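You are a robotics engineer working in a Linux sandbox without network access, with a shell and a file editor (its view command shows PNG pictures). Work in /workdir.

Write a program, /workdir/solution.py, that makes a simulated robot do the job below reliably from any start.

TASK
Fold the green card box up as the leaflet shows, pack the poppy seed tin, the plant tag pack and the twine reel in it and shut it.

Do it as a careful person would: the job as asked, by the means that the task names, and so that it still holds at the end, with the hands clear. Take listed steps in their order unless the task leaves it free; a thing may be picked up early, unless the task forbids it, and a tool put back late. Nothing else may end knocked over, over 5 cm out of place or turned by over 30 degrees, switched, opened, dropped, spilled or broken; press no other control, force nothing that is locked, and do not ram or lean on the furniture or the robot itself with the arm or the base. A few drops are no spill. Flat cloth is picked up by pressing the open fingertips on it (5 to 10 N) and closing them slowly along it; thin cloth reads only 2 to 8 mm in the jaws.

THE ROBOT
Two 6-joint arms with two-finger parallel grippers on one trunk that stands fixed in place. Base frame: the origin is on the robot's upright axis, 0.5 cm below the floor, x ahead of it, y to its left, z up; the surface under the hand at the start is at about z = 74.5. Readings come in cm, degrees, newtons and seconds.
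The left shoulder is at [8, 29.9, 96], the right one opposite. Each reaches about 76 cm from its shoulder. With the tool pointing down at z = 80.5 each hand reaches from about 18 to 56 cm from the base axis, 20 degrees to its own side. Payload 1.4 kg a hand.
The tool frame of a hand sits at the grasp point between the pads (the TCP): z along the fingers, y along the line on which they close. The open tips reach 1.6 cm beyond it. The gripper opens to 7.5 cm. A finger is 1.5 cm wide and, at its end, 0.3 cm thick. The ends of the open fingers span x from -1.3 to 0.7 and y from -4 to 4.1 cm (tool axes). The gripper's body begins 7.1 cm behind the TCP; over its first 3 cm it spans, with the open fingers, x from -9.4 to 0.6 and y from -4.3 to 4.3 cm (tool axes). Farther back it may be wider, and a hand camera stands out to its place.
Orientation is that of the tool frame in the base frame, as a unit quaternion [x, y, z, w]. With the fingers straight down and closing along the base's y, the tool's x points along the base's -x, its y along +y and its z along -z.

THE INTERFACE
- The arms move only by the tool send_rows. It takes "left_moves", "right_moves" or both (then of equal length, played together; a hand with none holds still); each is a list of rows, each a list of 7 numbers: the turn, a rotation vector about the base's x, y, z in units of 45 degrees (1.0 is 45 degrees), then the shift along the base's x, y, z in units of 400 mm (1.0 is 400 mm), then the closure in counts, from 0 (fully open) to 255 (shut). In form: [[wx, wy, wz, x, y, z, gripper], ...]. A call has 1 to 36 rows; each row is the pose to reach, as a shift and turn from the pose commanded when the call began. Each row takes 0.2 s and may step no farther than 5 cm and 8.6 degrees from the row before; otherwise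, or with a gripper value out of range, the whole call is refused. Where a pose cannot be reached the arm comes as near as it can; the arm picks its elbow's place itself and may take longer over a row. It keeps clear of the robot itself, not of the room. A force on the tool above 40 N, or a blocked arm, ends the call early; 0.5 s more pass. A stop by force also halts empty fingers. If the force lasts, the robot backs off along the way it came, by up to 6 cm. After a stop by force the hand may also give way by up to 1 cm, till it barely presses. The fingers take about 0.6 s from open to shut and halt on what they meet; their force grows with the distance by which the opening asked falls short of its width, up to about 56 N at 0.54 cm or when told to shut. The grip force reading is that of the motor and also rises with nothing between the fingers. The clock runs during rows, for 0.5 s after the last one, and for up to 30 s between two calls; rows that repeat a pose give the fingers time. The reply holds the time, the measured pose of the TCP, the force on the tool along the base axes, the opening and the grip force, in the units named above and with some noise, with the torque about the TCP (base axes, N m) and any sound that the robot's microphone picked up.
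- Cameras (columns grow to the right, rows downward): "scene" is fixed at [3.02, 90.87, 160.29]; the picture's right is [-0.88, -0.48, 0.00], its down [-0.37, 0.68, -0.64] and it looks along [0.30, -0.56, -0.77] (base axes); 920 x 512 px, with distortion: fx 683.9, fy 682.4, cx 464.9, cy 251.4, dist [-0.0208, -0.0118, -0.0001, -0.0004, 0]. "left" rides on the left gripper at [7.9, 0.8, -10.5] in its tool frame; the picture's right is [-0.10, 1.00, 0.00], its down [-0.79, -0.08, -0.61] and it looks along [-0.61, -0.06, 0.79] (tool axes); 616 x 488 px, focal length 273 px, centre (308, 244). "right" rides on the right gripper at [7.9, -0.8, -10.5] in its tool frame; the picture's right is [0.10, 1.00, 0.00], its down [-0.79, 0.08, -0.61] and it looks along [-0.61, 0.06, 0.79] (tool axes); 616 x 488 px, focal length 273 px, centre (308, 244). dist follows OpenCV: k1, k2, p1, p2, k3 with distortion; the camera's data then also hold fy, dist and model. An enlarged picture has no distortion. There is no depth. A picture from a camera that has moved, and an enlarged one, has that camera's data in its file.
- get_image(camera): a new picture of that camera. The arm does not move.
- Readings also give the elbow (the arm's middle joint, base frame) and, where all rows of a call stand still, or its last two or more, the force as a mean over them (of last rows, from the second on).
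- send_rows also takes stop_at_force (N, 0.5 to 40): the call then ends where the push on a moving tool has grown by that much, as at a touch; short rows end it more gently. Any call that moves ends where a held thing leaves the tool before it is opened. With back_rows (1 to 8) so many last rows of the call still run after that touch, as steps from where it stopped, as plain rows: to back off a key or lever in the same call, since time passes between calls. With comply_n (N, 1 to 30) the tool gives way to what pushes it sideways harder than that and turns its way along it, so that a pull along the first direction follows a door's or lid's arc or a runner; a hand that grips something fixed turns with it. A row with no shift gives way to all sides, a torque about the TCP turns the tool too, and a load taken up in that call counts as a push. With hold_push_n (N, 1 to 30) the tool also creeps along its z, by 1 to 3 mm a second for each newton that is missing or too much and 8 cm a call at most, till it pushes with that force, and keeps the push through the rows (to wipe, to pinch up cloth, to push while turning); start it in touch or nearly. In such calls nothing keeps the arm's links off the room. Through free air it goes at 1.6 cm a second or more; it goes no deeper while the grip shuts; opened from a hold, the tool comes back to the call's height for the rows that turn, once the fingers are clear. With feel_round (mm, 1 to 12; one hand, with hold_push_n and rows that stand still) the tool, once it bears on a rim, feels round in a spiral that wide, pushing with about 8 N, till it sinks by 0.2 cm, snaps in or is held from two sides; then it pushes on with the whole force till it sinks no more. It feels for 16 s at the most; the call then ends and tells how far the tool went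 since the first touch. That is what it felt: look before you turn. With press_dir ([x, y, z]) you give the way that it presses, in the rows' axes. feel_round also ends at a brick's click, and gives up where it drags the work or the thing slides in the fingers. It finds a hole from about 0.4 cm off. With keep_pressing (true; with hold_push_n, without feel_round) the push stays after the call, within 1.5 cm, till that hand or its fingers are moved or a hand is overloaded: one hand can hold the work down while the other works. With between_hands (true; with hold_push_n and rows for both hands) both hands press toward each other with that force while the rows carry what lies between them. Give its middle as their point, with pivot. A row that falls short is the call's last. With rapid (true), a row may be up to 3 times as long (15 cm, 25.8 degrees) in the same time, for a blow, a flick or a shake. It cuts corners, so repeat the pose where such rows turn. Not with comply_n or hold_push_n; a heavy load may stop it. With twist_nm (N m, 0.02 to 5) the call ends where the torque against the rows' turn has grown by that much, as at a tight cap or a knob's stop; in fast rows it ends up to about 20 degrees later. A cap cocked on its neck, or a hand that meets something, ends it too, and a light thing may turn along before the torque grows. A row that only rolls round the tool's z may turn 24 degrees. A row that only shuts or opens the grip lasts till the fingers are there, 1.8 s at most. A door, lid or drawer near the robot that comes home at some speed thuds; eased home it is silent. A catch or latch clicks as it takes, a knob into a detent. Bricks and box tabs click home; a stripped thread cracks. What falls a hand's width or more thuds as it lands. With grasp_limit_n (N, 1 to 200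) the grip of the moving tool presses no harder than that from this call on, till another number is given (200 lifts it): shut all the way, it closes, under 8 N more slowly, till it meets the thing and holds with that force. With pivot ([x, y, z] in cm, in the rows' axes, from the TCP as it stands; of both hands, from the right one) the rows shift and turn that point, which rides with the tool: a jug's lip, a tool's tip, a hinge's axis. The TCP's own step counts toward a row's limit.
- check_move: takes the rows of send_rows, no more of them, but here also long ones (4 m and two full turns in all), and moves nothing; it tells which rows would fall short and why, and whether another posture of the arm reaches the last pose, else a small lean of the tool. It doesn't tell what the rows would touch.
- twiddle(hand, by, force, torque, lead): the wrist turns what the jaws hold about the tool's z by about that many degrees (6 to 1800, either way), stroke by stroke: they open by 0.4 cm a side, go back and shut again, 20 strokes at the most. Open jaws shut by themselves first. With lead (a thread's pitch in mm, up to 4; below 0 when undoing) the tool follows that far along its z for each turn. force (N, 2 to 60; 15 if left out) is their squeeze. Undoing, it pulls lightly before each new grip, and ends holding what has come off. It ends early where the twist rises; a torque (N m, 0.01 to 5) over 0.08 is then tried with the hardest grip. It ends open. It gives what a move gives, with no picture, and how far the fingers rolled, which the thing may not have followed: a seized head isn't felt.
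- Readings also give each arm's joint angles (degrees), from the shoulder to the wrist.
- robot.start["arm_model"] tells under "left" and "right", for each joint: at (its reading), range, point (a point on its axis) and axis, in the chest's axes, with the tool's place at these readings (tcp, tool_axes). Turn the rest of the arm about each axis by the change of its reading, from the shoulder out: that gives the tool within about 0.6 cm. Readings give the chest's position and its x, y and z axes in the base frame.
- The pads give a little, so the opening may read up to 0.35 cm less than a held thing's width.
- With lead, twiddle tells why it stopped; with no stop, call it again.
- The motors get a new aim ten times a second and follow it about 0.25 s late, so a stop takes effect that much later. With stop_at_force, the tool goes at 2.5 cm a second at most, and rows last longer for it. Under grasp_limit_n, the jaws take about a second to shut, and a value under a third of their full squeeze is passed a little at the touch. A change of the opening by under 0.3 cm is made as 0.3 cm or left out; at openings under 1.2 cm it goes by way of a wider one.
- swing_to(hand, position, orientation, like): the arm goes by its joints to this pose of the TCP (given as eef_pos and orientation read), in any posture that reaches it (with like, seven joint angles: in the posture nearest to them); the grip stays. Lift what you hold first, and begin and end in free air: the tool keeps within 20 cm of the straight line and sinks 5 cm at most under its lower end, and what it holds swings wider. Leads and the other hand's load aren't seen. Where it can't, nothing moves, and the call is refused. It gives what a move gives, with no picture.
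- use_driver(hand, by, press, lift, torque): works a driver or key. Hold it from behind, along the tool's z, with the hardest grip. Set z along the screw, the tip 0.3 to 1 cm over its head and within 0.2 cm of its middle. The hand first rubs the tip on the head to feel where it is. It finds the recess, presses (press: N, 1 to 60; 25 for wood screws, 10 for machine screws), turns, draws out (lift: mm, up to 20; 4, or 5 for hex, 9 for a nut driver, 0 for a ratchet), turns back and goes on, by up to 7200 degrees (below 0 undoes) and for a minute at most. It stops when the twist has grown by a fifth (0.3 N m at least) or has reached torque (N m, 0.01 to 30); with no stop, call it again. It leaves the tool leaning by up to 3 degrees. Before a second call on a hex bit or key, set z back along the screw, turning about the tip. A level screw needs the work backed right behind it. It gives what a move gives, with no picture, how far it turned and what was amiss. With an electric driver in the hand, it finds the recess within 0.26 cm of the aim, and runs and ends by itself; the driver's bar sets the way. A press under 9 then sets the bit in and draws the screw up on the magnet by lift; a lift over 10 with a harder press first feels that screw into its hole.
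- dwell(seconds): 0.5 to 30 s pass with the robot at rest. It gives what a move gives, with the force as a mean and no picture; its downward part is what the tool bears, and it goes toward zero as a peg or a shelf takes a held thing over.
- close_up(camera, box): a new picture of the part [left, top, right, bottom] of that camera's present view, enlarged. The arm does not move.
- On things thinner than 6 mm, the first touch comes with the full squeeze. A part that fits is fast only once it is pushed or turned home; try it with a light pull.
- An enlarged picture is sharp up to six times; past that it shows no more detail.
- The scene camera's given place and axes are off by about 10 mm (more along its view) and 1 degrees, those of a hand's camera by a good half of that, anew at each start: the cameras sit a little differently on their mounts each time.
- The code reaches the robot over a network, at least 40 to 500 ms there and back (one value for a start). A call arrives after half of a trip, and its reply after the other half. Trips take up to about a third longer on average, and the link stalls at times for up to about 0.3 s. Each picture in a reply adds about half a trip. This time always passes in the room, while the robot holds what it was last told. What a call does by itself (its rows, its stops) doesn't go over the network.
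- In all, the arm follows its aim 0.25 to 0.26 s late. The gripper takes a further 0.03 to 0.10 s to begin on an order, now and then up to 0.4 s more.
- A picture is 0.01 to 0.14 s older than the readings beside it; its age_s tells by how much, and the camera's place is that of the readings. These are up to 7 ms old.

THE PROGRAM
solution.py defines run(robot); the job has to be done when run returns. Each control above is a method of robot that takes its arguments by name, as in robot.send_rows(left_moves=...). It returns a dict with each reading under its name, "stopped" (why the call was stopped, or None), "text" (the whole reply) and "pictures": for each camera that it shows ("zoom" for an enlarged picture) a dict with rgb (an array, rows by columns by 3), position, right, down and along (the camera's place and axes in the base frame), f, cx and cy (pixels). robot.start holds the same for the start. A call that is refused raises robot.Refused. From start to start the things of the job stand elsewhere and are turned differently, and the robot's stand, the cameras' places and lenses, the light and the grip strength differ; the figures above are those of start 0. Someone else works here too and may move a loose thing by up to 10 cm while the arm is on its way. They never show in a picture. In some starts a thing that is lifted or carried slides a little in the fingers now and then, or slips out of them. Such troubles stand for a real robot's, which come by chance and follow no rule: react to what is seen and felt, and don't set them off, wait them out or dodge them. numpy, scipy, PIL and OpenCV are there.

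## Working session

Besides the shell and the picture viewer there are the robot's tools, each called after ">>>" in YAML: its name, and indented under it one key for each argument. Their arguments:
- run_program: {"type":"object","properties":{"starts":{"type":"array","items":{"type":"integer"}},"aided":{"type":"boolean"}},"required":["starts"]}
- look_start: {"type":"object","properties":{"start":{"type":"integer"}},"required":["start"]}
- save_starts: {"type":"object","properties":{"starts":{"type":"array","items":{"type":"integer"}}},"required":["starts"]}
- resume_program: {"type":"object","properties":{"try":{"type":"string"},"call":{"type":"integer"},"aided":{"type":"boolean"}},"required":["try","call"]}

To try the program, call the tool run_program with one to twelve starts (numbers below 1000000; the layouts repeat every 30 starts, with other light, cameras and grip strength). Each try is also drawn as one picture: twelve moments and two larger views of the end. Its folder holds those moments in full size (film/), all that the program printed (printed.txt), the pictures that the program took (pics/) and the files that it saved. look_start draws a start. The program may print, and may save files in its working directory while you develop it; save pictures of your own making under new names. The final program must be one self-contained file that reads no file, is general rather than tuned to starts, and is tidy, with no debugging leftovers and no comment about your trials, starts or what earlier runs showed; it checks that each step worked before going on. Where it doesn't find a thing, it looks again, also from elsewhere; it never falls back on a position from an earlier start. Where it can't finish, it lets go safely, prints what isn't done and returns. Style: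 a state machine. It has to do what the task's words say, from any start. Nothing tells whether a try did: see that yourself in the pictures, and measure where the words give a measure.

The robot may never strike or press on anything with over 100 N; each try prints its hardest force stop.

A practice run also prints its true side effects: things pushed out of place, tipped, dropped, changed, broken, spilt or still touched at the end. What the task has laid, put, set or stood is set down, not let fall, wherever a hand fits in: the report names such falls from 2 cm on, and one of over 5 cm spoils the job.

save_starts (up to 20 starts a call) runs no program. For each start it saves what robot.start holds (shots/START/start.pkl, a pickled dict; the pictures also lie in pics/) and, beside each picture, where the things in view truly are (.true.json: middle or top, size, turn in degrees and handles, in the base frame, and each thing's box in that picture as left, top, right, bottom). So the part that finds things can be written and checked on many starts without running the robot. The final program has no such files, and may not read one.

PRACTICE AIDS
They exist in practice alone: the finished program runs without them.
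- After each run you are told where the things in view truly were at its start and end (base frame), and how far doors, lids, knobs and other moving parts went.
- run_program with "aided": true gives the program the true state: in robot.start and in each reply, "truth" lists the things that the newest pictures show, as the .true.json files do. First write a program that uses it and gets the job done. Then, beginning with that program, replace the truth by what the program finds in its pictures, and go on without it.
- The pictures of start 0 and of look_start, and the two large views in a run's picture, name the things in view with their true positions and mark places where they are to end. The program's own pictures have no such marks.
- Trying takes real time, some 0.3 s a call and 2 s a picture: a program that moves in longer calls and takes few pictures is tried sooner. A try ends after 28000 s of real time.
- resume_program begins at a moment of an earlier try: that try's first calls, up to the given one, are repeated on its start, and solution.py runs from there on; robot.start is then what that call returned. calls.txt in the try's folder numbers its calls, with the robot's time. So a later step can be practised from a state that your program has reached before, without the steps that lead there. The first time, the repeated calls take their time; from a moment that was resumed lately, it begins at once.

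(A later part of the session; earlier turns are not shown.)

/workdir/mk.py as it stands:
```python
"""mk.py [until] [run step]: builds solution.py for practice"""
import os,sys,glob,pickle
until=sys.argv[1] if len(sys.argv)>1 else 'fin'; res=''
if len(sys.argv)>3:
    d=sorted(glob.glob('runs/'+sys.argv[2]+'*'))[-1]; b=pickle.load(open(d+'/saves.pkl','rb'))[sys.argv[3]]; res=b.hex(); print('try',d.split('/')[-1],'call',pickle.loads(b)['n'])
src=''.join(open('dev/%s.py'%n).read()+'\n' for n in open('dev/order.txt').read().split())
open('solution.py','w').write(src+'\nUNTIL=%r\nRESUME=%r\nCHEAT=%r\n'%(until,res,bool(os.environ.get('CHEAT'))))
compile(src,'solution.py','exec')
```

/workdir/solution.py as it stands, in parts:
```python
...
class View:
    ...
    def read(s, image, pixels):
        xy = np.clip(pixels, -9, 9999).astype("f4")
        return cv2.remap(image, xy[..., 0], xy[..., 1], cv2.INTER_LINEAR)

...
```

```bash
cd /workdir; sed -n 1,300p dev/ops.py
```

```text
def sided(name, s):
    return name + ("+" if s > 0 else "-")


def touch(box, panel, spot, T, gap=0.0, finger=0):
    """Tip place at which a finger (+1, -1, or 0 for both shut) bears on the outer face of a panel at spot."""
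    R, p = box.frame(panel)
    pts = np.vstack([FINGER * [1, f, 1] for f in ((finger,) if finger else (1, -1))]) @ T.T @ R
    over = inside(PANELS[panel][3], pts[:, :2] + spot)
    depth = pts[over, 2].max() if over.any() else 0.0
    return p + R @ [*spot, -HALF - depth] - T[:, 1] * finger * gap / 2


NO_FORCE = np.zeros(3)
CARRY = 6.6  # height at which goods go over the wall
SIGHT = np.array([-0.28, 0.0, 0.96])


class Moves:
    """Ways of the hands about the box."""

    def __init__(s, bot):
        s.bot, s.left, s.right = bot, bot.left, bot.right
        s.box, s.shapes, s.goods = None, [], {}  # shapes: other crease angles that the box may have just now
        s.holder, s.carrying, s.calibrated = None, None, False

    def other(s, arm):
        return s.bot.left if arm is s.bot.right else s.bot.right

    def leaning(s, arm, extra):
        """A lean of the hand toward its shoulder."""
        return rot(heading(azimuth([6 - s.box.p[0], 30 * arm.side - s.box.p[1]]) + 90), extra)

    def T(s, arm, yaw, lean=0.0, toward=0.0, extra=0.0):
        """A hand posture in the box's frame, mirrored for the right arm."""
        return s.leaning(arm, extra) @ s.box.R @ tool(yaw * arm.side, lean, toward * arm.side)

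    def within_reach(s, arm, make, most=35):
        """The waypoints make(extra) for the least extra lean that brings them all within reach."""
        for extra in range(0, most, 4):
            ways = make(extra)
            if min(arm.margin(w["p"], w["R"]) for w in ways) > 6:
                return ways
        raise Trouble(f"the {arm.name} hand cannot reach {np.round(ways[0]['p'])}")

    def above(s, p, height):
        return np.array([p[0], p[1], max(p[2], s.box.p[2] + height)])

    def over(s, arm, p, R):
        """The place above p that is clear of the box, drawn in toward the shoulder as far as reach asks."""
        height = max(9.0, 2 + max(s.box.on(name, *corner)[2] for name in PANELS for corner in PANELS[name][3]) - s.box.p[2])
        places = [s.above(p, height) + heading(azimuth([6 - p[0], 30 * arm.side - p[1]])) * d for d in np.arange(0, 8, 0.5)]
        return next((place for place in places if arm.margin(place, R) > 4), places[0])

    def travel(s, arm, way):
        """Waypoints that rise clear of the box, swing over and come down to way."""
        p, R = arm.target()
        return [dict(p=s.over(arm, p, R), force=NO_FORCE), dict(p=s.over(arm, way["p"], way["R"]), R=way["R"], gap=way.get("gap", 0), swing=True), way]

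    def post(s, arm, place, facing, lean):
        """Bring the open hand to place(T), leaning to the side that its camera is on."""
        def make(extra):
            T = s.leaning(arm, extra) @ tool(facing * arm.side, lean, facing * arm.side)
            return [dict(p=place(T), R=T, gap=7.5)]
        way, = s.within_reach(arm, make)
        s.let_go(arm)
        if np.linalg.norm(way["p"] - arm.target()[0]) > 2:
            arm.move(*s.travel(arm, way), rest=1, step=3.5, turn=7)

    def aim(s, arm, target, facing=125, lean=22, distance=42):
        """Bring the hand to where its camera looks past the fingers at target."""
        distance = min(distance, 9 + math.hypot(target[0] - 6, target[1] - 30 * arm.side))
        s.post(arm, lambda T: target + T @ (TIP - CAM_P[arm.name] - distance * SIGHT), facing, lean)

    def aside(s, arm):
        s.post(arm, lambda T: np.maximum(s.box.p + [-4, 23 * arm.side, 18], [31, -50, 0]), 130, 30)

    def park(s, arm):
        s.post(arm, lambda T: np.array([30, 32 * arm.side, 96.0]), 150, 10)

    def look(s, arm):
        """Bring the model of the box up to date with the cameras of the free hands; from elsewhere if it doesn't show."""
        before = s.box
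        for facing in (125, 100, 150):
            s.aim(arm, s.box.p, facing)
            if not s.holder:
                s.aside(s.other(arm))
            views = [free.view() for free in (arm, s.other(arm)) if free is not s.holder]
            if s.see(views, HELD if s.holder else FREE if s.calibrated else UNKNOWN):
                if s.holder and np.linalg.norm(s.box.p - before.p) > 2.5:
                    raise Trouble("the box has moved under the holding hand")
                return
            s.box = search_box([View(s.bot.picture("scene")), *views], s.box)
        raise Trouble("the box is not to be seen")

    def see(s, views, pose):
        """Fit the model of the box to the views; tells whether it shows in them."""
        box, share = locate_box(views, s.box, pose, (0.3, 0.15) if s.calibrated else (3, 0.7), s.shapes)
        if share > 0.45:
            s.box = box
        return share > 0.45

    def hold(s, arm, u, v, posture, force, brace=(0, 0), gap=0.0, alone=True):
        """Press the base on to the table with the fingertips."""
        s.let_go(arm)
        if alone:
            s.aside(s.other(arm))
        p = s.box.at(u, arm.side * v, HALF + 0.15 + gap / 2 * math.sin(math.radians(posture[1])))
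        way, = s.within_reach(arm, lambda extra: [dict(p=p, R=s.T(arm, *posture, extra), gap=gap)])
        arm.move(*s.travel(arm, dict(way, p=p + 1.2 * Z)), dict(way, n=2), dict(force=-force * Z, n=2), dict(force=s.box.R @ [*brace, -force]))
        s.holder = arm

    def let_go(s, arm):
        if s.holder is arm:
            s.holder = None
            arm.move(dict(force=NO_FORCE, n=2), dict(p=arm.target()[0] + 2 * Z, n=2))

    def drag(s, arms, place, turn):
        """Slide the flat blank under the fingertips to a place; two hands also turn it."""
        shift, strokes = np.r_[place - s.box.p[:2], 0], {}
        steps = np.linspace(0, 1, 3 + int(np.linalg.norm(shift) + abs(turn) / 5))
        for arm in arms:
            places = [s.box.p + shift * t + rot(Z, turn * (t - 0.5)) @ [-5.5, 11 * arm.side * (len(arms) - 1), 0.3] for t in steps]
            strokes[arm] = s.within_reach(arm, lambda extra: [dict(p=p, R=s.leaning(arm, extra) @ tool(180 - 12 * arm.side, 15, 90 * arm.side)) for p in places], 50)
        s.bot.play({arm: arm.plan([*s.travel(arm, dict(ways[0], p=ways[0]["p"] + 2 * Z)), dict(p=ways[0]["p"] - (0.3 if s.calibrated else 1.2) * Z, n=6)])
                    for arm, ways in strokes.items()})
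        for arm, ways in strokes.items():
            down, stroke = (arm.tip()[0] - ways[0]["p"]) * Z, ways[-1]["p"] - ways[0]["p"]
            pull = heading(azimuth(stroke)) * min(3.8, 1.8 + 0.35 * np.linalg.norm(stroke))
            strokes[arm] = [dict(w, p=w["p"] + down, force=pull - 5 * Z) for w in ways]
            s.note("drag", arm)
        s.bot.play({arm: arm.plan(ways) for arm, ways in strokes.items()}, rest=1)
        s.bot.play({arm: arm.plan([dict(p=arm.tip()[0], force=NO_FORCE, n=2), dict(p=arm.tip()[0] + 3 * Z, n=3)]) for arm in arms})
        s.box = s.box.moved(shift, turn)

    def prise(s, arm, panel, crease, spot, inward, posture, gap, push, lift, angle):
        """Lift a flat panel by pressing a fingertip against its cut edge and carrying that edge up."""
        spot, inward = np.array(spot), np.array(inward, float)

        def make(extra):
            T, ahead = rot(s.box.R[:, 1], -extra) @ s.T(arm, *posture), s.box.R @ [*inward, 0]
            ends = np.vstack([(FINGER[FINGER[:, 2] == 0] + [0, gap / 2, 0]) * [1, f, 1] for f in (1, -1)]) @ T.T
            ends = ends[ends[:, 2] < ends[:, 2].min() + 0.3]
            lead = ahead * (ends @ ahead).max() + Z * ends[:, 2].min()

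            def way(th, along, z, force, n):
                box = s.box.but({crease: th})
                R, p = box.frame(panel)
                return dict(p=p + R @ [*(spot + inward * along), z] - lead, R=T, gap=gap, force=R @ force, n=n, box=box, axes=R)
            ways = [way(0, -0.55, 1.5, [0, 0, 0], 1), way(0, -0.55, -HALF, [0, 0, 0], 3), way(0, -0.55, -HALF, [0, 0, -4], 2),
                    way(0, 0.3, -HALF, [*inward * push, -3], 5), way(0, 0.3, -HALF, [*inward * push, 0], 4)]
            return ways + [way(th, 0.3, -HALF, [*inward * push, lift * min(1, th / 12)], 2) for th in np.arange(4, angle + 1, 4.0)]
        ways = s.within_reach(arm, make)
        arm.move(*s.travel(arm, ways[0]))
        arm.move(*ways[1:3])
        arm.move(ways[3])
        arm.move(ways[4])
        s.note("bite", arm)
        s.follow(arm, ways[5:] + ways[-1:] * 2, 5, 3, (0, 0, 1))
        s.note("prise", arm)
        s.bot.wait(1.0)
        arm.move(dict(p=ways[-1]["p"] - s.box.R @ [*inward * 2.0, 0], force=np.zeros(3), n=3))

    def sweep(s, arm, panel, spot, states, posture, force, gap=0.0):
        """Waypoints at which a fingertip bears on spot while the box goes through these states (crease angles)."""
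        states = [st if isinstance(st, dict) else {panel: st} for st in states]

        def make(extra):
            ways = []
            for state in states:
                box, th = s.box.but(state), state.get(panel)
                T, axes = s.T(arm, *(posture(th) if callable(posture) else posture), extra), box.frame(panel)[0]
                p = touch(box, panel, spot(th) if callable(spot) else spot, T, gap, -np.sign(gap * T[:, 1] @ axes[:, 2]))
                ways.append(dict(p=s.above(p, 0.35), R=T, gap=gap, force=axes[:, 2] * force, box=box, axes=axes))
            return ways
        return s.within_reach(arm, make)

    def follow(s, arm, ways, most=5.0, chunk=3, free=(1, 1, 1)):
        """Go through waypoints in short stages, adding up to most newtons where the card holds the fingers back."""
        more = np.zeros(3)
        for i in range(0, len(ways), chunk):
            part = ways[i:i + chunk]
            axes = part[-1]["axes"]
            for _ in range(4):
                arm.move(*[dict(w, force=w["force"] + w["axes"] @ more) for w in part])
                more += 0.7 * arm.shortfall(axes, free)
                more *= min(1.0, most / (np.linalg.norm(more) + 1e-9))
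                if (arm.target()[0] - arm.tip()[0]) @ axes[:, 2] < 0.6 or np.linalg.norm(more) > most - 0.01:
                    break
                part = [dict(part[-1], n=1)]
            if (arm.target()[0] - arm.tip()[0]) @ axes[:, 2] > 2.5:
                s.note("stuck", arm)
                raise Trouble("the card does not give way")

    def prise_side(s, arm):
        panel = sided("side", arm.side)
        s.prise(arm, panel, panel, (-1.5, 14.39 * arm.side), (0, -arm.side), (180, 12, 90), 4.0, 11, 4.5, 40)
        s.look(arm)

    def fold_side(s, arm):
        panel, sd = sided("side", arm.side), arm.side
        ways = s.sweep(arm, panel, (-1, 12.7 * sd), np.linspace(20, 142, 19), (180, 40, 90), 3.5)
        arm.move(*s.travel(arm, dict(p=s.box.at(-1, 15.6 * sd, 0.6), R=ways[0]["R"], gap=0)))
        if s.box.angles[panel] < 30:
            depth = min(1.2, 6.2 * math.sin(math.radians(s.box.angles[panel])) - 0.45)
            first = s.sweep(arm, panel, lambda th: (-1, sd * (14.39 - depth * math.cos(math.radians(50 - th)))), np.linspace(s.box.angles[panel], 65, 12), (180, 40, 90), 4)
            push = -s.box.R[:, 1] * sd * 4
            arm.move(dict(p=s.box.at(-1, 15.3 * sd, 0), force=-2 * Z, n=2), dict(p=s.box.at(-1, (14.5 - 0.65 * depth) * sd, 0), force=push - Z, n=4))
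            s.note("under", arm)
            s.follow(arm, [dict(w, force=w["force"] - w["axes"][:, 1] * sd * 3, n=2) for w in first], 5, 2, (0, 0, 1))
            s.note("first", arm)
        arm.move(dict(ways[0], n=4, force=NO_FORCE))
        s.follow(arm, ways[1:] + ways[-1:] * 6)
        s.note("over", arm)
        s.bot.wait(4.0)
        arm.move(*[dict(w, force=NO_FORCE) for w in ways[:4:-2]])
        s.box = s.box.but({panel: 82})
        s.look(arm)

    def fold_front_ear(s, arm):
        panel = sided("fear", arm.side)

        def spot(th):
            return -11.0, arm.side * np.interp(th, [0, 70], [10.5, 11.5])

        def posture(th):
            return np.interp(th, [0, 45], [180, 222]), np.interp(th, [30, 75, 105], [12, 20, 10]), np.interp(th, [0, 70], [90, 155])
        s.fold_ear(arm, panel, s.sweep(arm, panel, spot, np.linspace(-15, 115, 14), posture, 0.7, 3.0), 7, 72)

    def fold_back_ear(s, arm):
        panel = sided("bear", arm.side)
        s.fold_ear(arm, panel, s.sweep(arm, panel, (10.0, arm.side * 12.0), np.linspace(-20, 152, 18), (180, 6, 90), 0.7), 8, 86)

    def fold_ear(s, arm, panel, ways, back_to, rest):
        arm.move(*s.travel(arm, dict(ways[0], force=NO_FORCE, box=s.box)))
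        s.follow(arm, ways[1:] + ways[-1:] * 2, 1, 3)
        s.note("ear", arm)
        s.bot.wait(3.0)
        arm.move(*[dict(w, force=NO_FORCE) for w in ways[back_to:][::-1]])
        s.box = s.box.but({panel: rest})
        s.look(arm)

    def carried(s, panel, spot, T, boxes, **more):
        """Waypoints of a hand that has pinched a panel at spot, as the box goes through these states."""
        grip = s.box.frame(panel)[0].T @ T
        return [dict(p=box.on(panel, *spot), R=box.frame(panel)[0] @ grip, box=box, axes=box.frame(panel)[0], **more) for box in boxes]

    def pinch(s, arm, way, gap, via=()):
        """Come in from above, or along the fingers by way of other postures, and shut them on the card."""
        first, *more = [dict(p=w["p"] - 4.2 * w["R"][:, 2], R=w["R"], gap=gap) for w in via] or [dict(p=way["p"] + 4 * Z, R=way["R"], gap=gap)]
        s.park(s.other(arm))
        arm.move(*s.travel(arm, first), *more, dict(p=[way, *via][-1]["p"], n=4), dict(p=way["p"], gap=0, n=5), rest=2)
        s.note("pinch", arm)
        if not 0.08 < arm.opening() < 0.7:
            raise Trouble("the fingers have not got hold of the card")

    def unpinch(s, arm, gap, out=Z):
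        arm.move(dict(force=NO_FORCE), dict(gap=gap, n=4), dict(p=arm.target()[0] + 4 * out, n=3))

    def tilt_front(s, arm):
        """Break the front crease by tipping the box over it while the front wall stays on the table."""
        panel = sided("side", arm.side)
        T = rot(s.box.R[:, 0], arm.side * (s.box.angles[panel] - 90)) @ s.T(arm, 180, 18, 0)
        flat = s.box.but({"front": 0})
        ways = s.carried(panel, (-4.2, 11.2 * arm.side), T, [flat.but({"front": th}, "front") for th in np.linspace(0, 52, 12)], force=-4 * Z)
        s.pinch(arm, ways[0], 2.5)
        arm.move(*ways)
        s.note("tilt", arm)
        s.bot.wait(3.0)
        arm.move(*ways[::-1])
        s.unpinch(arm, 2.5)
        s.box = s.box.but({"front": 23})
        s.look(arm)

    def roll_front(s, arm):
        sd = arm.side
        spot = (-15.3, 5.3 * sd)

        def make(extra):
            T, ways = s.T(arm, 90, 33, 90, extra), []
            finger = np.sign(T[:, 1] @ s.box.R[:, 0])
            for turn in np.arange(20, 271, 10.0):
                bend = max(np.interp(turn, [20, 50], [0, 10]), turn - 90)
                top = min(0.85 * bend, 90)
                box = s.box.but({"front": turn - bend, "top": top, "inner": bend - top})
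                pad = touch(box, "inner", spot, T, 0, finger)
                reach = (s.box.R.T @ (pad - s.box.p))[0] + 6.81
                gap = 0.0 if turn < 90 else float(np.clip(reach + np.interp(turn, [180, 220], [1.0, 0]), 0, 7.5))
                normal = box.frame("inner")[0][:, 2]
                force = normal * np.interp(turn, [90, 120], [2, 4])
                if turn > 180:
                    force = -np.interp(turn, [190, 230, 270], [4.5, 5, 6]) * Z + s.box.R[:, 0] * 2
                ways.append(dict(p=s.above(pad - T[:, 1] * finger * gap / 2, 0.3), R=T, gap=gap, force=force, box=box, n=1 + (turn > 180), axes=box.frame("inner")[0]))
            return ways
        ways = s.within_reach(arm, make)
        if s.box.angles["top"] > 30:
            # A wall that has sprung back keeps its bends: the near finger stands it up, then the far one steps on the inner wall.
            behind = [dict(ways[0], p=s.box.at(u + 3.75, spot[1], z), gap=7.5, force=NO_FORCE, box=s.box) for u, z in ((-12, 3.2), (-8, 3.4), (-6.8, 3.6), (-6.9, 4.4))]
            rising, bending, sinking = behind[:2], behind[2:], [dict(ways[18], force=NO_FORCE, n=5)] + ways[18:23]
        else:
```

```bash
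cd /workdir; sed -n 301,580p dev/ops.py
```

```text
            rising, bending, sinking = ways[:8], ways[8:17], ways[17:23]
        arm.move(*s.travel(arm, dict(rising[0], p=rising[0]["p"] - s.box.R[:, 0], force=NO_FORCE, box=s.box)), grasp_limit_n=14)
        s.follow(arm, rising, 4, 3)
        s.holder.move(dict(p=s.holder.target()[0] + s.box.R[:, 1] * sd * 1.1, gap=4.5, n=6), rest=3, grasp_limit_n=5)
        s.note("clamp", s.holder)
        s.follow(arm, bending, 4, 3)
        s.holder.move(dict(p=s.holder.target()[0] + s.box.R[:, 1] * -sd * 0.5, gap=6.4, n=3), rest=1, grasp_limit_n=200)
        arm.move(*sinking, rest=1)
        s.note("roll", arm)
        arm.move(dict(force=-9 * Z, n=2), rest=1)
        s.note("low", arm)
        arm.move(dict(p=s.box.at(-6.3, spot[1], 0.6), force=-3 * Z, gap=0, n=6), rest=5, grasp_limit_n=200)
        s.note("squeeze", arm)
        s.box = s.box.but({"front": 90, "top": 80, "inner": 100, "side+": 89, "side-": 89, "fear+": 90, "fear-": 90})
        for squeeze in (8, 10, 12):
            arm.move(dict(gap=0), rest=3, grasp_limit_n=squeeze)
            arm.move(dict(p=s.box.at(-6.3, spot[1], 0.3), force=-2 * squeeze * Z, n=4), rest=2)
            s.note("stroke", arm)
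            arm.move(dict(force=-3 * Z, n=2))
            if s.bot.clicks >= 2:
                break
            arm.move(dict(gap=1.4, force=NO_FORCE, n=3), dict(p=s.box.at(-6.3, spot[1], 1.5), n=3), dict(gap=0, n=3))
        s.hold(s.holder, 3.5, 5.5, (173, 20, 90), 12, alone=False)
        arm.move(dict(gap=3.0, force=NO_FORCE, n=4), grasp_limit_n=200)

    def lock_front(s, arm):
        T = s.T(arm, 90, 38, 160)
        p = s.box.at(-5.85, 3.0 * arm.side, 4.9) - T @ [-0.4, -0.75 * np.sign(T[:, 1] @ s.box.R[:, 0]), -2.6]
        arm.move(dict(p=s.above(arm.target()[0], 7)), dict(p=s.above(p, 7), R=T, gap=0), dict(p=p + 1.5 * Z), dict(p=p, n=2))
        for force in (8, 16, 24):
            if force < 20 or s.bot.clicks < 2:
                arm.move(dict(force=s.box.R @ [-0.2 * force, 0, -force], n=2), rest=1)
                s.note("press", arm)
        s.bot.wait(3.0)
        arm.move(dict(force=NO_FORCE, n=2), dict(p=p + 2 * Z, n=2))
        s.box = s.box.but({"top": 88, "inner": 92})

    def tilt_back(s, arm):
        """Stand the box on its back wall; half way up it is drawn near, where the wrist can lean farthest."""
        def ways(angles, places, press):
            steps = np.linspace(0, 1, 2 + int(abs(angles[1] - angles[0]) / 4 + abs(places[1] - places[0])))
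            boxes = [flat.but({"back": np.interp(t, (0, 1), angles)}, "back").moved(X * (np.interp(t, (0, 1), places) - x) + Z * 0.4 * (not press)) for t in steps]
            return s.carried(sided("side", arm.side), (2.5, 12.2 * arm.side), s.T(arm, 180, 51, 180), boxes, force=-press * Z)
        x, flat = s.box.p[0], s.box.but({"back": 0})
        start, stand = ways((0, 52), (x, x), 3), [w for w in ways((32, 89), (28.5, 28.5), 4) if arm.margin(w["p"], w["R"]) > 4]
        s.pinch(arm, start[0], 2.5)
        arm.move(*start, *ways((52, 28), (x, x), 0), *ways((28, 32), (x, 28.5), 0))
        arm.move(*stand, rest=1)
        s.bot.wait(6.0)
        s.note("tilt", arm)
        arm.move(*stand[:3:-1], *ways((45, 45), (28.5, 36), 0), *ways((45, 0), (36, 36), 0))
        s.note("down", arm)
        s.box = s.box.moved(X * (36 - x)).but({"back": 33, "lid": 0.5})
        s.unpinch(arm, 2.5)
        s.look(arm)

    def slide(s, arm, place, turn, slack=1.0):
        """Take the box by its right side and slide it to a place and heading."""
        start, shift = azimuth(s.box.R[:, 0]), np.r_[place - s.box.p[:2], 0]
        if np.linalg.norm(shift) < slack and abs(turn - start) < 3.5 * slack:
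            return
        steps = np.linspace(0, 1, 2 + int(max(abs(turn - start) / 5, np.linalg.norm(shift))))
        boxes = [s.box.moved(shift * t, (turn - start) * t) for t in steps]
        ways = s.within_reach(arm, lambda extra: s.carried("side-", (0, -12.2), s.T(arm, 180, 0, 0, extra), boxes))
        s.pinch(arm, ways[0], 2.5)
        arm.move(*ways, rest=1)
        s.box = boxes[-1]
        s.unpinch(arm, 2.5)
        s.look(arm)

    def fold_flap(s, arm, panel, spot, facing, last, lean, swivel, shift=0.0, sink=0.0):
        """Pinch a flap of the raised lid and turn it far over, while the box bears on the table and swivels along."""
        out, back, rest = np.cross(Z, [*PANELS[panel][2], 0]), s.box.angles["back"], 0.635 * (last - 11)
        first = max(30, s.box.angles[panel])

        def make(extra):
            grip = rot(Z, lean + math.copysign(extra, lean)) @ np.array([np.cross(out, facing * Z), facing * Z, -out]).T

            def way(th, t=0.0, sunk=0.0, z=0.0):
                box = s.box.moved(shift * t, swivel * t).but({"back": back - sunk}).but({"back": back, panel: th}, "back")
                return dict(p=box.on(panel, *spot, z), R=box.frame(panel)[0] @ grip, box=box)
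            return ([way(th, z=-1.0) for th in np.linspace(90, first, 4)] + [way(first + (last - first) * t, t, sink * t) for t in np.linspace(0, 1, 26)]
                    + [way(last + (rest - last) * t, 1, sink * (1 - t)) for t in np.linspace(0, 1, 12)])
        ways = s.within_reach(arm, make, 17)
        s.pinch(arm, ways[4], 7.0, ways[:4])
        arm.move(*[dict(w, force=-Z) for w in ways[4:30]])
        s.note("over", arm)
        s.bot.wait(15.0)
        arm.move(*ways[30:])
        s.box = ways[-1]["box"]
        s.unpinch(arm, 3.0, -arm.target()[1][:, 2])
        s.look(arm)

    def spot(s, name, places):
        """Look for one of the goods at these places, from several sides; whatever else shows is noted too."""
        for facing, lean, least in ((112, 20, 2.3), (140, 8, 2.3), (95, 30, 2.0)):
            for place in places:
                arm = s.left if place[1] > s.box.p[1] - 9 else s.right
                s.aside(s.other(arm))
                s.aim(arm, place, facing, lean, 38)
                found = find_goods(arm.view(), np.r_[place[:2], s.box.p[2] + GOODS_TOP], 22, least)
                s.goodnote(found)
                s.goods.update(found)
                if name in found:
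                    return found[name]
        raise Trouble(f"the {name} is not to be seen")

    def leeway(s, thing):
        """How far a thing keeps within the room that the shut lid's wings and flap leave in the box."""
        u, v, _ = ((footprint(thing) - s.box.p) @ s.box.R).T
        return min(u.min() + 5.3, 6.7 - u.max(), 8.9 - np.abs(v).max())

    def free_place(s, name, slot):
        """The thing as it would lie at the free place of the box that is nearest to its slot."""
        thing, others = s.goods[name], cKDTree(np.vstack([[0, 0, 0], *(footprint(s.goods[other]) for other in s.goods if other != name)]))
        options = []
        for turn in (None,) if thing.across is None else (0, 90):
            for du, dv in np.mgrid[-7:7.1:0.7, -11.2:11.3:0.7].reshape(2, -1).T:
                there = Thing(s.box.at(slot[0] + du, slot[1] + dv, GOODS_TOP), thing.width, None if turn is None else azimuth(s.box.R[:, 0]) + turn)
                if s.leeway(there) > 1:
                    options.append((min(others.query(footprint(there))[0].min(), 0.9) - 0.1 * math.hypot(du, dv) - 0.004 * (turn or 0), there))
        return max(options, key=lambda option: option[0])[1]

    def grips(s, name, there):
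        """The arm, and its waypoints at the thing and at its place in the box, that keep the hand clearest of all else."""
        obstacles = [footprint(s.goods[other]) - down * Z for other in s.goods if other != name for down in (0, 0.8, 1.6)]
        obstacles = cKDTree(np.vstack(obstacles + [s.box.surface(panel) for panel in NAMES[1:]]))

        def best(arm, thing, lean):
            home, gap = azimuth([6 - thing.p[0], 30 * arm.side - thing.p[1]]), min(7.5, thing.width + (1.3 if s.leeway(thing) > -2 else 2.8))
            hand, options = np.vstack([(FINGER[::4] + [0, gap / 2, 0]) * [1, f, 1] for f in (1, -1)] + [HAND_HULL]), [(-9, None)]
            for yaw in home + np.arange(-60, 61, 15) if thing.across is None else (thing.across + 90, thing.across - 90):
                T = tool(yaw, lean, yaw)
                p = thing.p - (GOODS_TOP - 0.3) * Z + T[:, 2] * [1, 1, 0]
                if min(arm.margin(p + way, T) for way in (0, CARRY * Z, -7 * T[:, 2])) > 4:
                    room = min(obstacles.query(p + hand @ T.T)[0].min(), (p + hand @ T.T)[:, 0].min() - 16, 1.5)
                    options.append((room + 0.3 * heading(yaw) @ heading(110 * arm.side), dict(p=p, R=T, gap=gap)))
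            return max(options, key=lambda option: option[0])
        plans = [(arm, lean, best(arm, s.goods[name], lean), best(arm, there, lean)) for arm in (s.right, s.left) for lean in range(0, 46, 5)]
        arm, _, take, put = max(plans, key=lambda plan: min(plan[2][0] - 0.4, plan[3][0]) + 0.2 * (plan[2][0] + plan[3][0]) - 0.01 * plan[1])
        if min(take[0], put[0]) < 0:
            raise Trouble(f"no hand can get at the {name}")
        s.gripnote(arm, _, take, put)
        return arm, take[1], put[1]

    def pick_up(s, arm, name, take):
        thing, hover = s.goods[name], dict(take, p=take["p"] - 7 * take["R"][:, 2], gap=7.5)
        s.park(s.other(arm))
        arm.move(*s.travel(arm, hover), rest=1)
        now = find_goods(arm.view(), thing.p, 7, 2.0).get(name)
        s.goodnote({name: now} if now else {})
        if now is None or np.linalg.norm(now.p - thing.p) > 2:
            raise Trouble(f"the {name} is no longer where it was")
        closing = take["R"][:, 1]
        take = dict(take, p=take["p"] + (now.p - thing.p + closing * ((now.p - thing.p) @ closing)) / 2)
        arm.move(dict(take, p=take["p"] - 3 * take["R"][:, 2], n=3), rest=1)
        take["p"] = take["p"] + (arm.target()[0] - arm.tip()[0]) * [0.7, 0.7, 0]
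        arm.move(dict(take, force=-1.5 * Z, n=5), rest=1)
        s.note("land", arm)
        if arm.tip()[0][2] - take["p"][2] > 1.2:
            raise Trouble(f"a finger has come down on the {name}")
        arm.move(dict(gap=0, force=NO_FORCE, n=3), rest=4, grasp_limit_n=12)
        s.note("grip", arm)
        if abs(arm.opening() - thing.width) > 1:
            raise Trouble(f"the fingers have not got hold of the {name}")
        s.carrying = arm, dict(p=take["p"], R=take["R"])

    def put_down(s, arm, name, put):
        """Carry what the hand holds low round the raised lid and over the wall, and set it down."""
        p, width = arm.target()[0], arm.opening()
        u, v, _ = s.box.R.T @ (p - s.box.p)
        arm.move(dict(p=p + 3 * Z, n=4), dict(p=s.box.at(min(u, 2), np.clip(v, -17, 17), CARRY), n=3), step=1.5)
        if arm.opening() > width - 1:
            arm.move(dict(p=put["p"] + CARRY * Z, R=put["R"]), dict(p=put["p"] + 3 * Z, n=3), rest=1, step=1.5)
            place = put["p"] + (arm.target()[0] - arm.tip()[0]) * [0.7, 0.7, 0]
        if arm.opening() < width - 1:
            s.carrying = None
            raise Trouble(f"the {name} has slipped from the fingers")
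        arm.move(dict(p=place + Z, n=2), dict(p=place, force=-Z, n=4), rest=1)
        s.note("put", arm)
        if arm.tip()[0][2] - place[2] > 1.7 and arm.opening() > width - 1:
            raise Trouble(f"the {name} does not come down to the floor of the box")
        s.carrying = None
        arm.move(dict(gap=width + 0.9, force=NO_FORCE, n=3), rest=2)
        arm.move(dict(p=place + CARRY * Z, n=4), grasp_limit_n=200)

    def release(s):
        """Put back what is being carried, take the load off both hands, open them a little and draw them out."""
        s.bot.wait(0.5)
        for arm in s.bot.arms:
            arm.restart()
        if s.carrying:
            (arm, take), s.carrying = s.carrying, None
            arm.move(dict(p=s.above(arm.tip()[0], CARRY)), dict(take, p=take["p"] + CARRY * Z), dict(take, n=6), rest=1)
        s.holder = None
        for arm in s.bot.arms:
            p, T = arm.tip()
            arm.move(dict(gap=min(7.5, arm.opening() + 1.2), n=4), dict(p=p - 2 * T[:, 2] + 2 * Z, n=6), grasp_limit_n=12)
            arm.move(dict(), grasp_limit_n=200)

    def on_lid(s, arm, back, lid, inset=3.5, slid=0.0, tuck=None, lean=0.0, gap=7.5):
        """The far finger on the lid, inset from its front edge; given tuck, the near finger bends the flap to that angle."""
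        box, v = s.box.moved(slid * s.box.R[:, 0]).but({"back": back, "lid": lid, "tuck": tuck or s.box.angles["tuck"]}), 4.0 * arm.side
        axes, far = box.frame("lid")[0], box.on("lid", 23.71 - inset, v, -HALF)
        force = axes[:, 2] * 2.0
        if back + lid <= 90:
            far, force = box.on("lid", 23.71, v) + s.box.R @ [HALF, 0, -0.2 - inset], -s.box.R[:, 0] * back / 70
        elif lid > 61:
            axes, force = tool(0), s.box.R @ [-0.7, 0, -2.3]
        if tuck:
            span = s.box.R.T @ (far - box.on("tuck", 23.71 + min(2.8, inset), v, -HALF))
            lean, gap = math.degrees(math.atan2(span[2], span[0])), np.linalg.norm(span)
        T = s.T(arm, 90, lean, 180)
        return dict(p=far - T[:, 1] * arm.side * gap / 2, R=T, gap=gap, box=box, axes=axes, force=force)

    def lid_contact(s, arm):
        """The lid's angle and the far finger's inset, as the place of that finger tells them."""
        p, T = arm.tip()
        u, _, z = s.box.R.T @ (p + T[:, 1] * arm.side * arm.opening() / 2 - s.box.at(6.66, 0, 4.71))
        return math.degrees(math.atan2(-u, z)), float(np.clip(12.34 - math.hypot(u, z), 2.5, 4.5))

    def bring_lid_over(s, arm):
        """Push the back wall up and the lid two thirds of the way down; the other hand holds the box at first, then watches."""
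        helper, back, lid = s.other(arm), s.box.angles["back"], max(0, s.box.angles["lid"])
        T = s.T(helper, 125, 55, 125)
        p = s.box.at(-6.2, helper.side * 7.5, 4.85) - T @ [0.45, 0, -0.6]
        helper.move(*s.travel(helper, dict(p=p + 1.5 * Z, R=T, gap=0)), dict(p=p, n=3), dict(force=-15 * Z, n=3))
        upright = min(90, 132 - lid)
        states = [(b, lid) for b in np.arange(min(back, upright - 1), upright, 5.0)] + [(upright, th) for th in np.arange(lid, 133 - upright, 3.5)]
        ways = [s.on_lid(arm, b, th, lean=np.interp(b + th, [30, 70], [10, 0])) for b, th in states]
        arm.move(*s.travel(arm, dict(ways[0], p=ways[0]["p"] + s.box.R[:, 0] * 1.5, force=NO_FORCE)))
        s.follow(arm, ways, 2, 4)
        s.note("up %.0f %.1f" % s.lid_contact(arm), arm)
        helper.move(dict(force=NO_FORCE, n=2), dict(p=p + 1.5 * Z - 3 * T[:, 2], n=2), dict(p=s.box.at(-7, 19 * helper.side, 7.5), R=s.T(helper, 90, 52, 90)))
        inset = s.lid_contact(arm)[1]
        s.follow(arm, [s.on_lid(arm, 90, 44 + 20 * t, inset, -2 * t) for t in np.linspace(0, 1, 12)], 2, 4)
        s.box = s.box.moved(-2 * s.box.R[:, 0]).but({"back": 89, "lid": 64, "bear+": 89, "bear-": 89})
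        s.aim(helper, s.box.p, 115, 40, 36)
        s.see([helper.view()], FREE)
        s.note("free %.0f %.1f" % s.lid_contact(arm), arm)
        if s.box.angles["back"] + s.box.angles["lid"] < 135:
            raise Trouble("the lid has not come over")

    def tuck_in(s, arm):
        """Bend the flap in between the fingers and lead it down behind the front wall.

        The hand pushes the box along all the while, which keeps the lid's edge deep in the jaws."""
        inset = s.lid_contact(arm)[1]

        def pushing(lid, tuck, slid):
            return dict(s.on_lid(arm, 88, lid, inset, slid, tuck), force=s.box.R @ [1.5 * min(1, slid), 0, -2.7])
        arm.move(dict(pushing(66, min(60, s.box.angles["tuck"]), 0), n=8), *[pushing(66, 60 + 68 * t, 2.5 * t) for t in np.linspace(0, 1, 18)])
        s.note("bend", arm)
        s.follow(arm, [pushing(66 + 12 * t, 128, 2.5 + t) for t in np.linspace(0.15, 1, 6)], 2, 3, (0, 0, 1))
        s.note("down", arm)
        s.box = s.box.moved(s.box.R[:, 0] * (3.5 + (arm.tip()[0] - arm.target()[0]) @ s.box.R[:, 0]))
        if arm.tip()[0][2] - s.box.p[2] > 6.7:
            raise Trouble("the flap has caught on the front wall")
        lean, gap = math.degrees(math.acos(-arm.target()[1][2, 2])), arm.gap
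        arm.move(*[s.on_lid(arm, 88, 83, inset, lean=lean * (1 - t), gap=gap + (6 - gap) * t) for t in np.linspace(0, 1, 10)])
        s.note("open", arm)
        s.box = s.box.but({"back": 88, "lid": 84, "tuck": 92})
        s.see([s.other(arm).view()], FREE)

    def press_lid(s, arm, force):
        """Press the lid home, then ease the finger up to see whether it stays."""
        inset = s.lid_contact(arm)[1]
        ways = [s.on_lid(arm, 90, th, inset, gap=6) for th in np.linspace(76, 90, 10)]
        arm.move(*ways[3:], dict(force=-force * Z, n=4), rest=8)
        s.note("home", arm)
        arm.move(*ways[::-1], rest=3)
        s.note("out", arm)
        s.box = s.box.but({"back": 88, "lid": 93, "tuck": 86})
        s.see([s.other(arm).view()], FREE)
```

```bash
cd /workdir; cat dev/dryall.py; cat dev/goods.py
```

```text
"""dryall.py [layouts]: room clearances in all layouts with a perfect robot"""
import sys,pickle,io,contextlib,numpy as np,multiprocessing as mp
sys.path.insert(0,'dev'); from layouts import *
ARGS=sys.argv[1:]; sys.argv=['',0,0,0]
src=open('dev/dry.py').read(); exec(src[:src.index('def DRY(s)')])
fs=open('dev/flapsearch.py').read(); exec(fs[fs.index('HS='):fs.index('def corners')])
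CORN={n:np.array([[*c,0] for c in PANELS[n][3]]) for n in NAMES}
def one(k):
    global DRY,fit_box,calibrate
    L=LAY[k]; RES.clear(); lastbox=[None]
    def boxcheck(box):
        if box is lastbox[0]: return
        lastbox[0]=box; C=np.vstack([CORN[n]@R.T+p for n in NAMES for R,p in [box.frame(n)]])-[0,0,ZT]
        put('box/leaf',leaf_dist(L,C).min()); put('box/tray',tray_dist(L,C).min())
        Q=(C-L['corner'])@L['axes'].T; Q=Q[(Q[:,2]<1)&(Q[:,0]>0)&(Q[:,0]<19.3)]
        if len(Q): put('box/leaf',-Q[:,1].max())
        put('edge',box.p[0]-L['box'][0]+20+3)
    def planned(bot,a,row,w):
        c,r=spheres(a.name,row[0]); p,T=a.tip(row[0]); c[-2:]=p+np.outer([1,-1],T[:,1])*(row[1]/2+.3); P=c-[0,0,ZT]; h=a.name[0]
        put(h+'/leaf',(leaf_dist(L,P)-r).min()); put(h+'/tray',(tray_dist(L,P)-r).min()); put(h+'/plate',(np.maximum(c[:,0]-14,np.maximum(c[:,2]-91,80-c[:,2]))-r).min())
        if os.environ.get('WHY')==bot.tag:
            for nm,d in (('leaf',leaf_dist(L,P)-r),('tray',tray_dist(L,P)-r)):
                if d.min()<1: print(k,h,nm,d.argmin(),d.min().round(1),p.round(1),T[:,2].round(2),file=sys.stderr)
        put(h+'/ik',a.margin(p,T)); boxcheck(w.get('box',JOB[0].box))
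    Bot.planned=planned
    fit_box=lambda views,box,*a,**k:(box,views,np.array([99]),np.array([99])); calibrate=lambda s,box:(box,0); Dev.true_tray=lambda s:L['tray_y']
    Arm.view=lambda s:V; V=View(S['pictures']['left'])
    global find_goods
    W={n:Thing(np.r_[t['centre'][:2],ZT+.15+GOODS_TOP],min(t['size'][:2]),t['yaw']+90 if n==PACK else None) for n,t in L['T'].items() if n in SLOTS}
    find_goods=lambda *a:{n:JOB[0].goods.get(n,W[n]) for n in W}
    def gn(s,arm,lean,take,put_):
        Arm.opening=lambda a:W[dict(pack_tin=TIN,pack_tags=PACK,pack_reel=REEL)[a.bot.tag]].width if a.bot.tag[:4]=='pack' else a.bot.last[a.name+'_opening']
        if os.environ.get('GRIP'): print(k,s.bot.tag[5:],arm.name[0],lean,'%.1f %.0f %.1f %.0f'%(take[0],azimuth(take[1]['R'][:,0]),put_[0],azimuth(put_[1]['R'][:,0])),(put_[1]['p']-s.box.p)[:2].round(1),file=sys.stderr)
    Dev.gripnote=gn
    def DRY(s):
        JOB[0]=s; s.box=Box(rot(Z,L['head']),np.r_[L['box'],ZT+.15]); Dev.calnote=lambda s,m:0
        s.bot.truth=[dict(t,foot_top_z=[ZT+.3,ZT+2.2]) for n,t in L['T'].items() if 'card' not in n]; return s.find_tray
    f=Fake(); err=''
    try:
        with contextlib.redirect_stdout(io.StringIO()): run(f)
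    except Trouble as e: import traceback; err='%d FAIL %s %s %s %s'%(k,JOB[0].bot.tag,e,[f.name for f in traceback.extract_tb(e.__traceback__)][2:],JOB[0].box.p.round(1))
    return k,dict(RES),err,f.t
with mp.Pool(2) as p: out=p.map(one,list(map(int,ARGS)) or range(30))
for tag in dict.fromkeys(t for o in out for t in o[1]):
    line=[]
    for key in dict.fromkeys(k for o in out for k in o[1].get(tag,{})):
        v=sorted((o[1][tag][key],o[0]) for o in out if key in o[1].get(tag,{})); v=[x for x in v if x[0]<(.7 if 'box' in key else 1.5)]
        if v: line.append(key+' '+','.join('%d:%.1f'%x[::-1] for x in v[:4])+('+%d'%(len(v)-4) if len(v)>4 else ''))
    if line: print(tag,' | '.join(line))
for o in out:
    if o[2]: print(o[2])
# ---------------------------------------------------------------- seeing the goods

TIN, PACK, REEL = "poppy seed tin", "plant tag pack", "twine reel"
GOODS_TOP = 2.05  # above the middle of the card that lies on the table
Thing = collections.namedtuple("Thing", "p width across")  # across: the heading of the pack's width; None for a round thing


def sample(image, x, y):
    return cv2.remap(image, x.astype("f4"), y.astype("f4"), cv2.INTER_LINEAR)


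def red_discs(top):
    """Middle and radius of the round red patches in a top view, which has a pixel to the millimetre."""
    red, green, blue = cv2.split(top)
    depth = ndimage.distance_transform_edt(ndimage.binary_fill_holes(red - green - np.abs(green - blue) > 0.15 * (red + green + 40)))
    labels, count = ndimage.label(depth > 1.5)
    patches = [np.argwhere(labels == k) for k in range(1, count + 1)]
    discs = [(patch[depth[tuple(patch.T)].argmax()], len(patch)) for patch in patches]
    return [(at[::-1], depth[tuple(at)]) for at, area in discs if area < 5.5 * (depth[tuple(at)] - 1) ** 2]


def tin_round(top, dot):
    """The tin's lid round the poppy printed on it: how well it shows, its middle and its radius."""
    radius, side = (a.reshape(-1, 1) for a in np.meshgrid(np.arange(20, 28.5, 0.7), np.radians(np.arange(0, 360, 6))))
    middle, ring = complex(*dot) + 0.42 * radius * np.exp(1j * side), np.exp(2j * np.pi * np.arange(60) / 60)

    def shade(places):
        return sample(np.log(top[..., 1] + 20), places.real, places.imag)
    rim = np.minimum(np.abs(shade(middle + (radius + 1) * ring) - shade(middle + (radius - 1) * ring)) / 0.15, 1).mean(1)
    lettering = np.minimum(shade(middle + radius * (0.3 * np.exp(1j * side) + 0.2 * ring)).std(1) / 0.15, 1)
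    best = np.argmax(rim + 0.4 * lettering)
    return min(rim[best], 2 * lettering[best]), np.r_[middle[best].real, middle[best].imag], radius[best, 0]


def pack_outline(top):
    """The yellowish, lettered rectangle of the pack's size: how well it shows, its middle and the heading of its width."""
    shade = np.log(cv2.resize(top, None, fx=0.5, fy=0.5, interpolation=cv2.INTER_AREA) + 20)
    size, best = shade.shape[1::-1], (0, None, None)
    for turn in range(0, 180, 5):
        turning = cv2.getRotationMatrix2D((size[0] / 2, size[1] / 2), turn, 1)
        turned, sides = cv2.warpAffine(shade, turning, size, borderValue=(3, 3, 3)), []
        slopes = [np.square(np.gradient(turned, axis=axis)).max(2) for axis in (0, 1)]
        for axis, length, half, slack in ((1, (1, 30), 8, [0.2, 0, 0, 0, 0.2]), (0, (13, 1), 19, [0.2, 0.1, 0, 0, 0, 0.1, 0.2])):
            edge = cv2.blur(np.maximum(slopes[axis] - 6 * slopes[1 - axis], 0) / (slopes[axis] + 0.05 ** 2), length)
            edge = ndimage.grey_dilation(edge, structure=-np.expand_dims(slack, 1 - axis))
            sides += [np.roll(edge, half, axis), np.roll(edge, -half, axis)]
        red, green, blue = cv2.split(turned)
        warm = cv2.blur(((red > 4.3) & (red - green > -0.1) & (red - green < 0.5)).astype("f4"), (15, 34))
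        yellow = cv2.blur(green - blue, (17, 37)) - cv2.blur(green - blue, (29, 49))
        lettering = cv2.blur(sum(slopes) / (sum(slopes) + 0.04 ** 2), (8, 26))
        score = (np.min(sides, 0) + np.mean(sides, 0) + lettering + np.clip(5 * yellow, -1, 0.7)) * warm ** 2
        _, most, _, place = cv2.minMaxLoc(score)
        if most > best[0]:
            best = most, cv2.invertAffineTransform(turning) @ [*place, 1] * 2 + 0.5, turn
    return best


def find_goods(view, middle, half=26, least=2.3):
    """The goods that a view shows within half a side of middle, which is on the level of their tops."""
    corner, steps = middle - [half, half, 0], np.arange(0, 2 * half, 0.1)
    top = view.read(view.rgb.astype("f4"), view.pixels(corner + np.stack(np.meshgrid(steps, steps, 0), -1)[:, :, 0]))
    discs, goods = red_discs(top), {}

    def place(pixel):
        return corner + [*pixel / 10, 0]
    for at, radius in discs:
        if 15 < radius < 29:
            goods[REEL] = Thing(place(at), max(radius / 5, 4.1), None)
    lids = [tin_round(top, at) for at, radius in discs if 3.2 < radius < 9]
    score, at, radius = max(lids, key=lambda lid: lid[0], default=(0, 0, 0))
    SCORES[:] = [score]
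    if score > 0.5:
        goods[TIN] = Thing(place(at), radius / 5, None)
    score, at, turn = pack_outline(top)
    SCORES.append(score)
    if score > least:
        goods[PACK] = Thing(place(at), 3.5, turn)
    return goods
SCORES = []


def footprint(thing):
    """Points all over a thing's top."""
    grid = np.mgrid[-4:4.1:0.25, -4:4.1:0.25, 0:1].reshape(3, -1).T
    out = np.linalg.norm(grid, axis=1) if thing.across is None else np.abs(grid[:, 0])
    return thing.p + grid[out <= thing.width / 2 + 0.1] @ rot(Z, thing.across or 0).T
```

```bash
cd /workdir; python3 - <<'E'
s=open('dev/dryall.py').read()
s=s.replace("if a.bot.tag[:4]=='pack' else","if sys._getframe(1).f_code.co_name in ('pick_up','put_down') else")
open('dev/dryall.py','w').write(s)
E
head -12 dev/dry.py | cut -c1-200
CHEAT=1 python3 mk.py fin; cp solution.py /tmp/sol_cheat.py; (OMP_NUM_THREADS=1 GRIP=1 timeout 560 python3 dev/dryall.py > /tmp/dryall.txt 2>/tmp/dryall.err &) ; sleep 8; python3 mk.py fin
```

```text
"""dry.py x y heading [from step]: reach and clearances with a perfect robot"""
import sys,pickle,json,io,contextlib,numpy as np
from scipy.spatial import cKDTree
exec(open('solution.py').read())
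print=builtins.print; RESUME=''; UNTIL='fin'
S=pickle.load(open('shots/18/start.pkl','rb'))
gx,gy,gh=map(float,sys.argv[1:4]); GOAL=np.array([gx,gy]); ZT=74.5
def ball(c,r,n=40):
    k=np.arange(n)+.5; z=1-2*k/n; a=k*2.4; return np.array(c)+r*np.c_[np.sqrt(1-z*z)*np.cos(a),np.sqrt(1-z*z)*np.sin(a),z]
def caps(a,b,r,n=30):
    a,b=np.array(a,float),np.array(b,float); return np.vstack([ball(a+(b-a)*t,r,n) for t in np.linspace(0,1,2+int(np.linalg.norm(b-a)/2))])
BODY=np.vstack([np.array([(x,y,z) for x in np.linspace(-9.4,.6,9) for y in np.linspace(-4.3,4.3,8) for z in (-7.1,-8.6,-10.1)]),caps((-4.4,0,-12),(-4.4,0,-18),3.2)])-TIP
```

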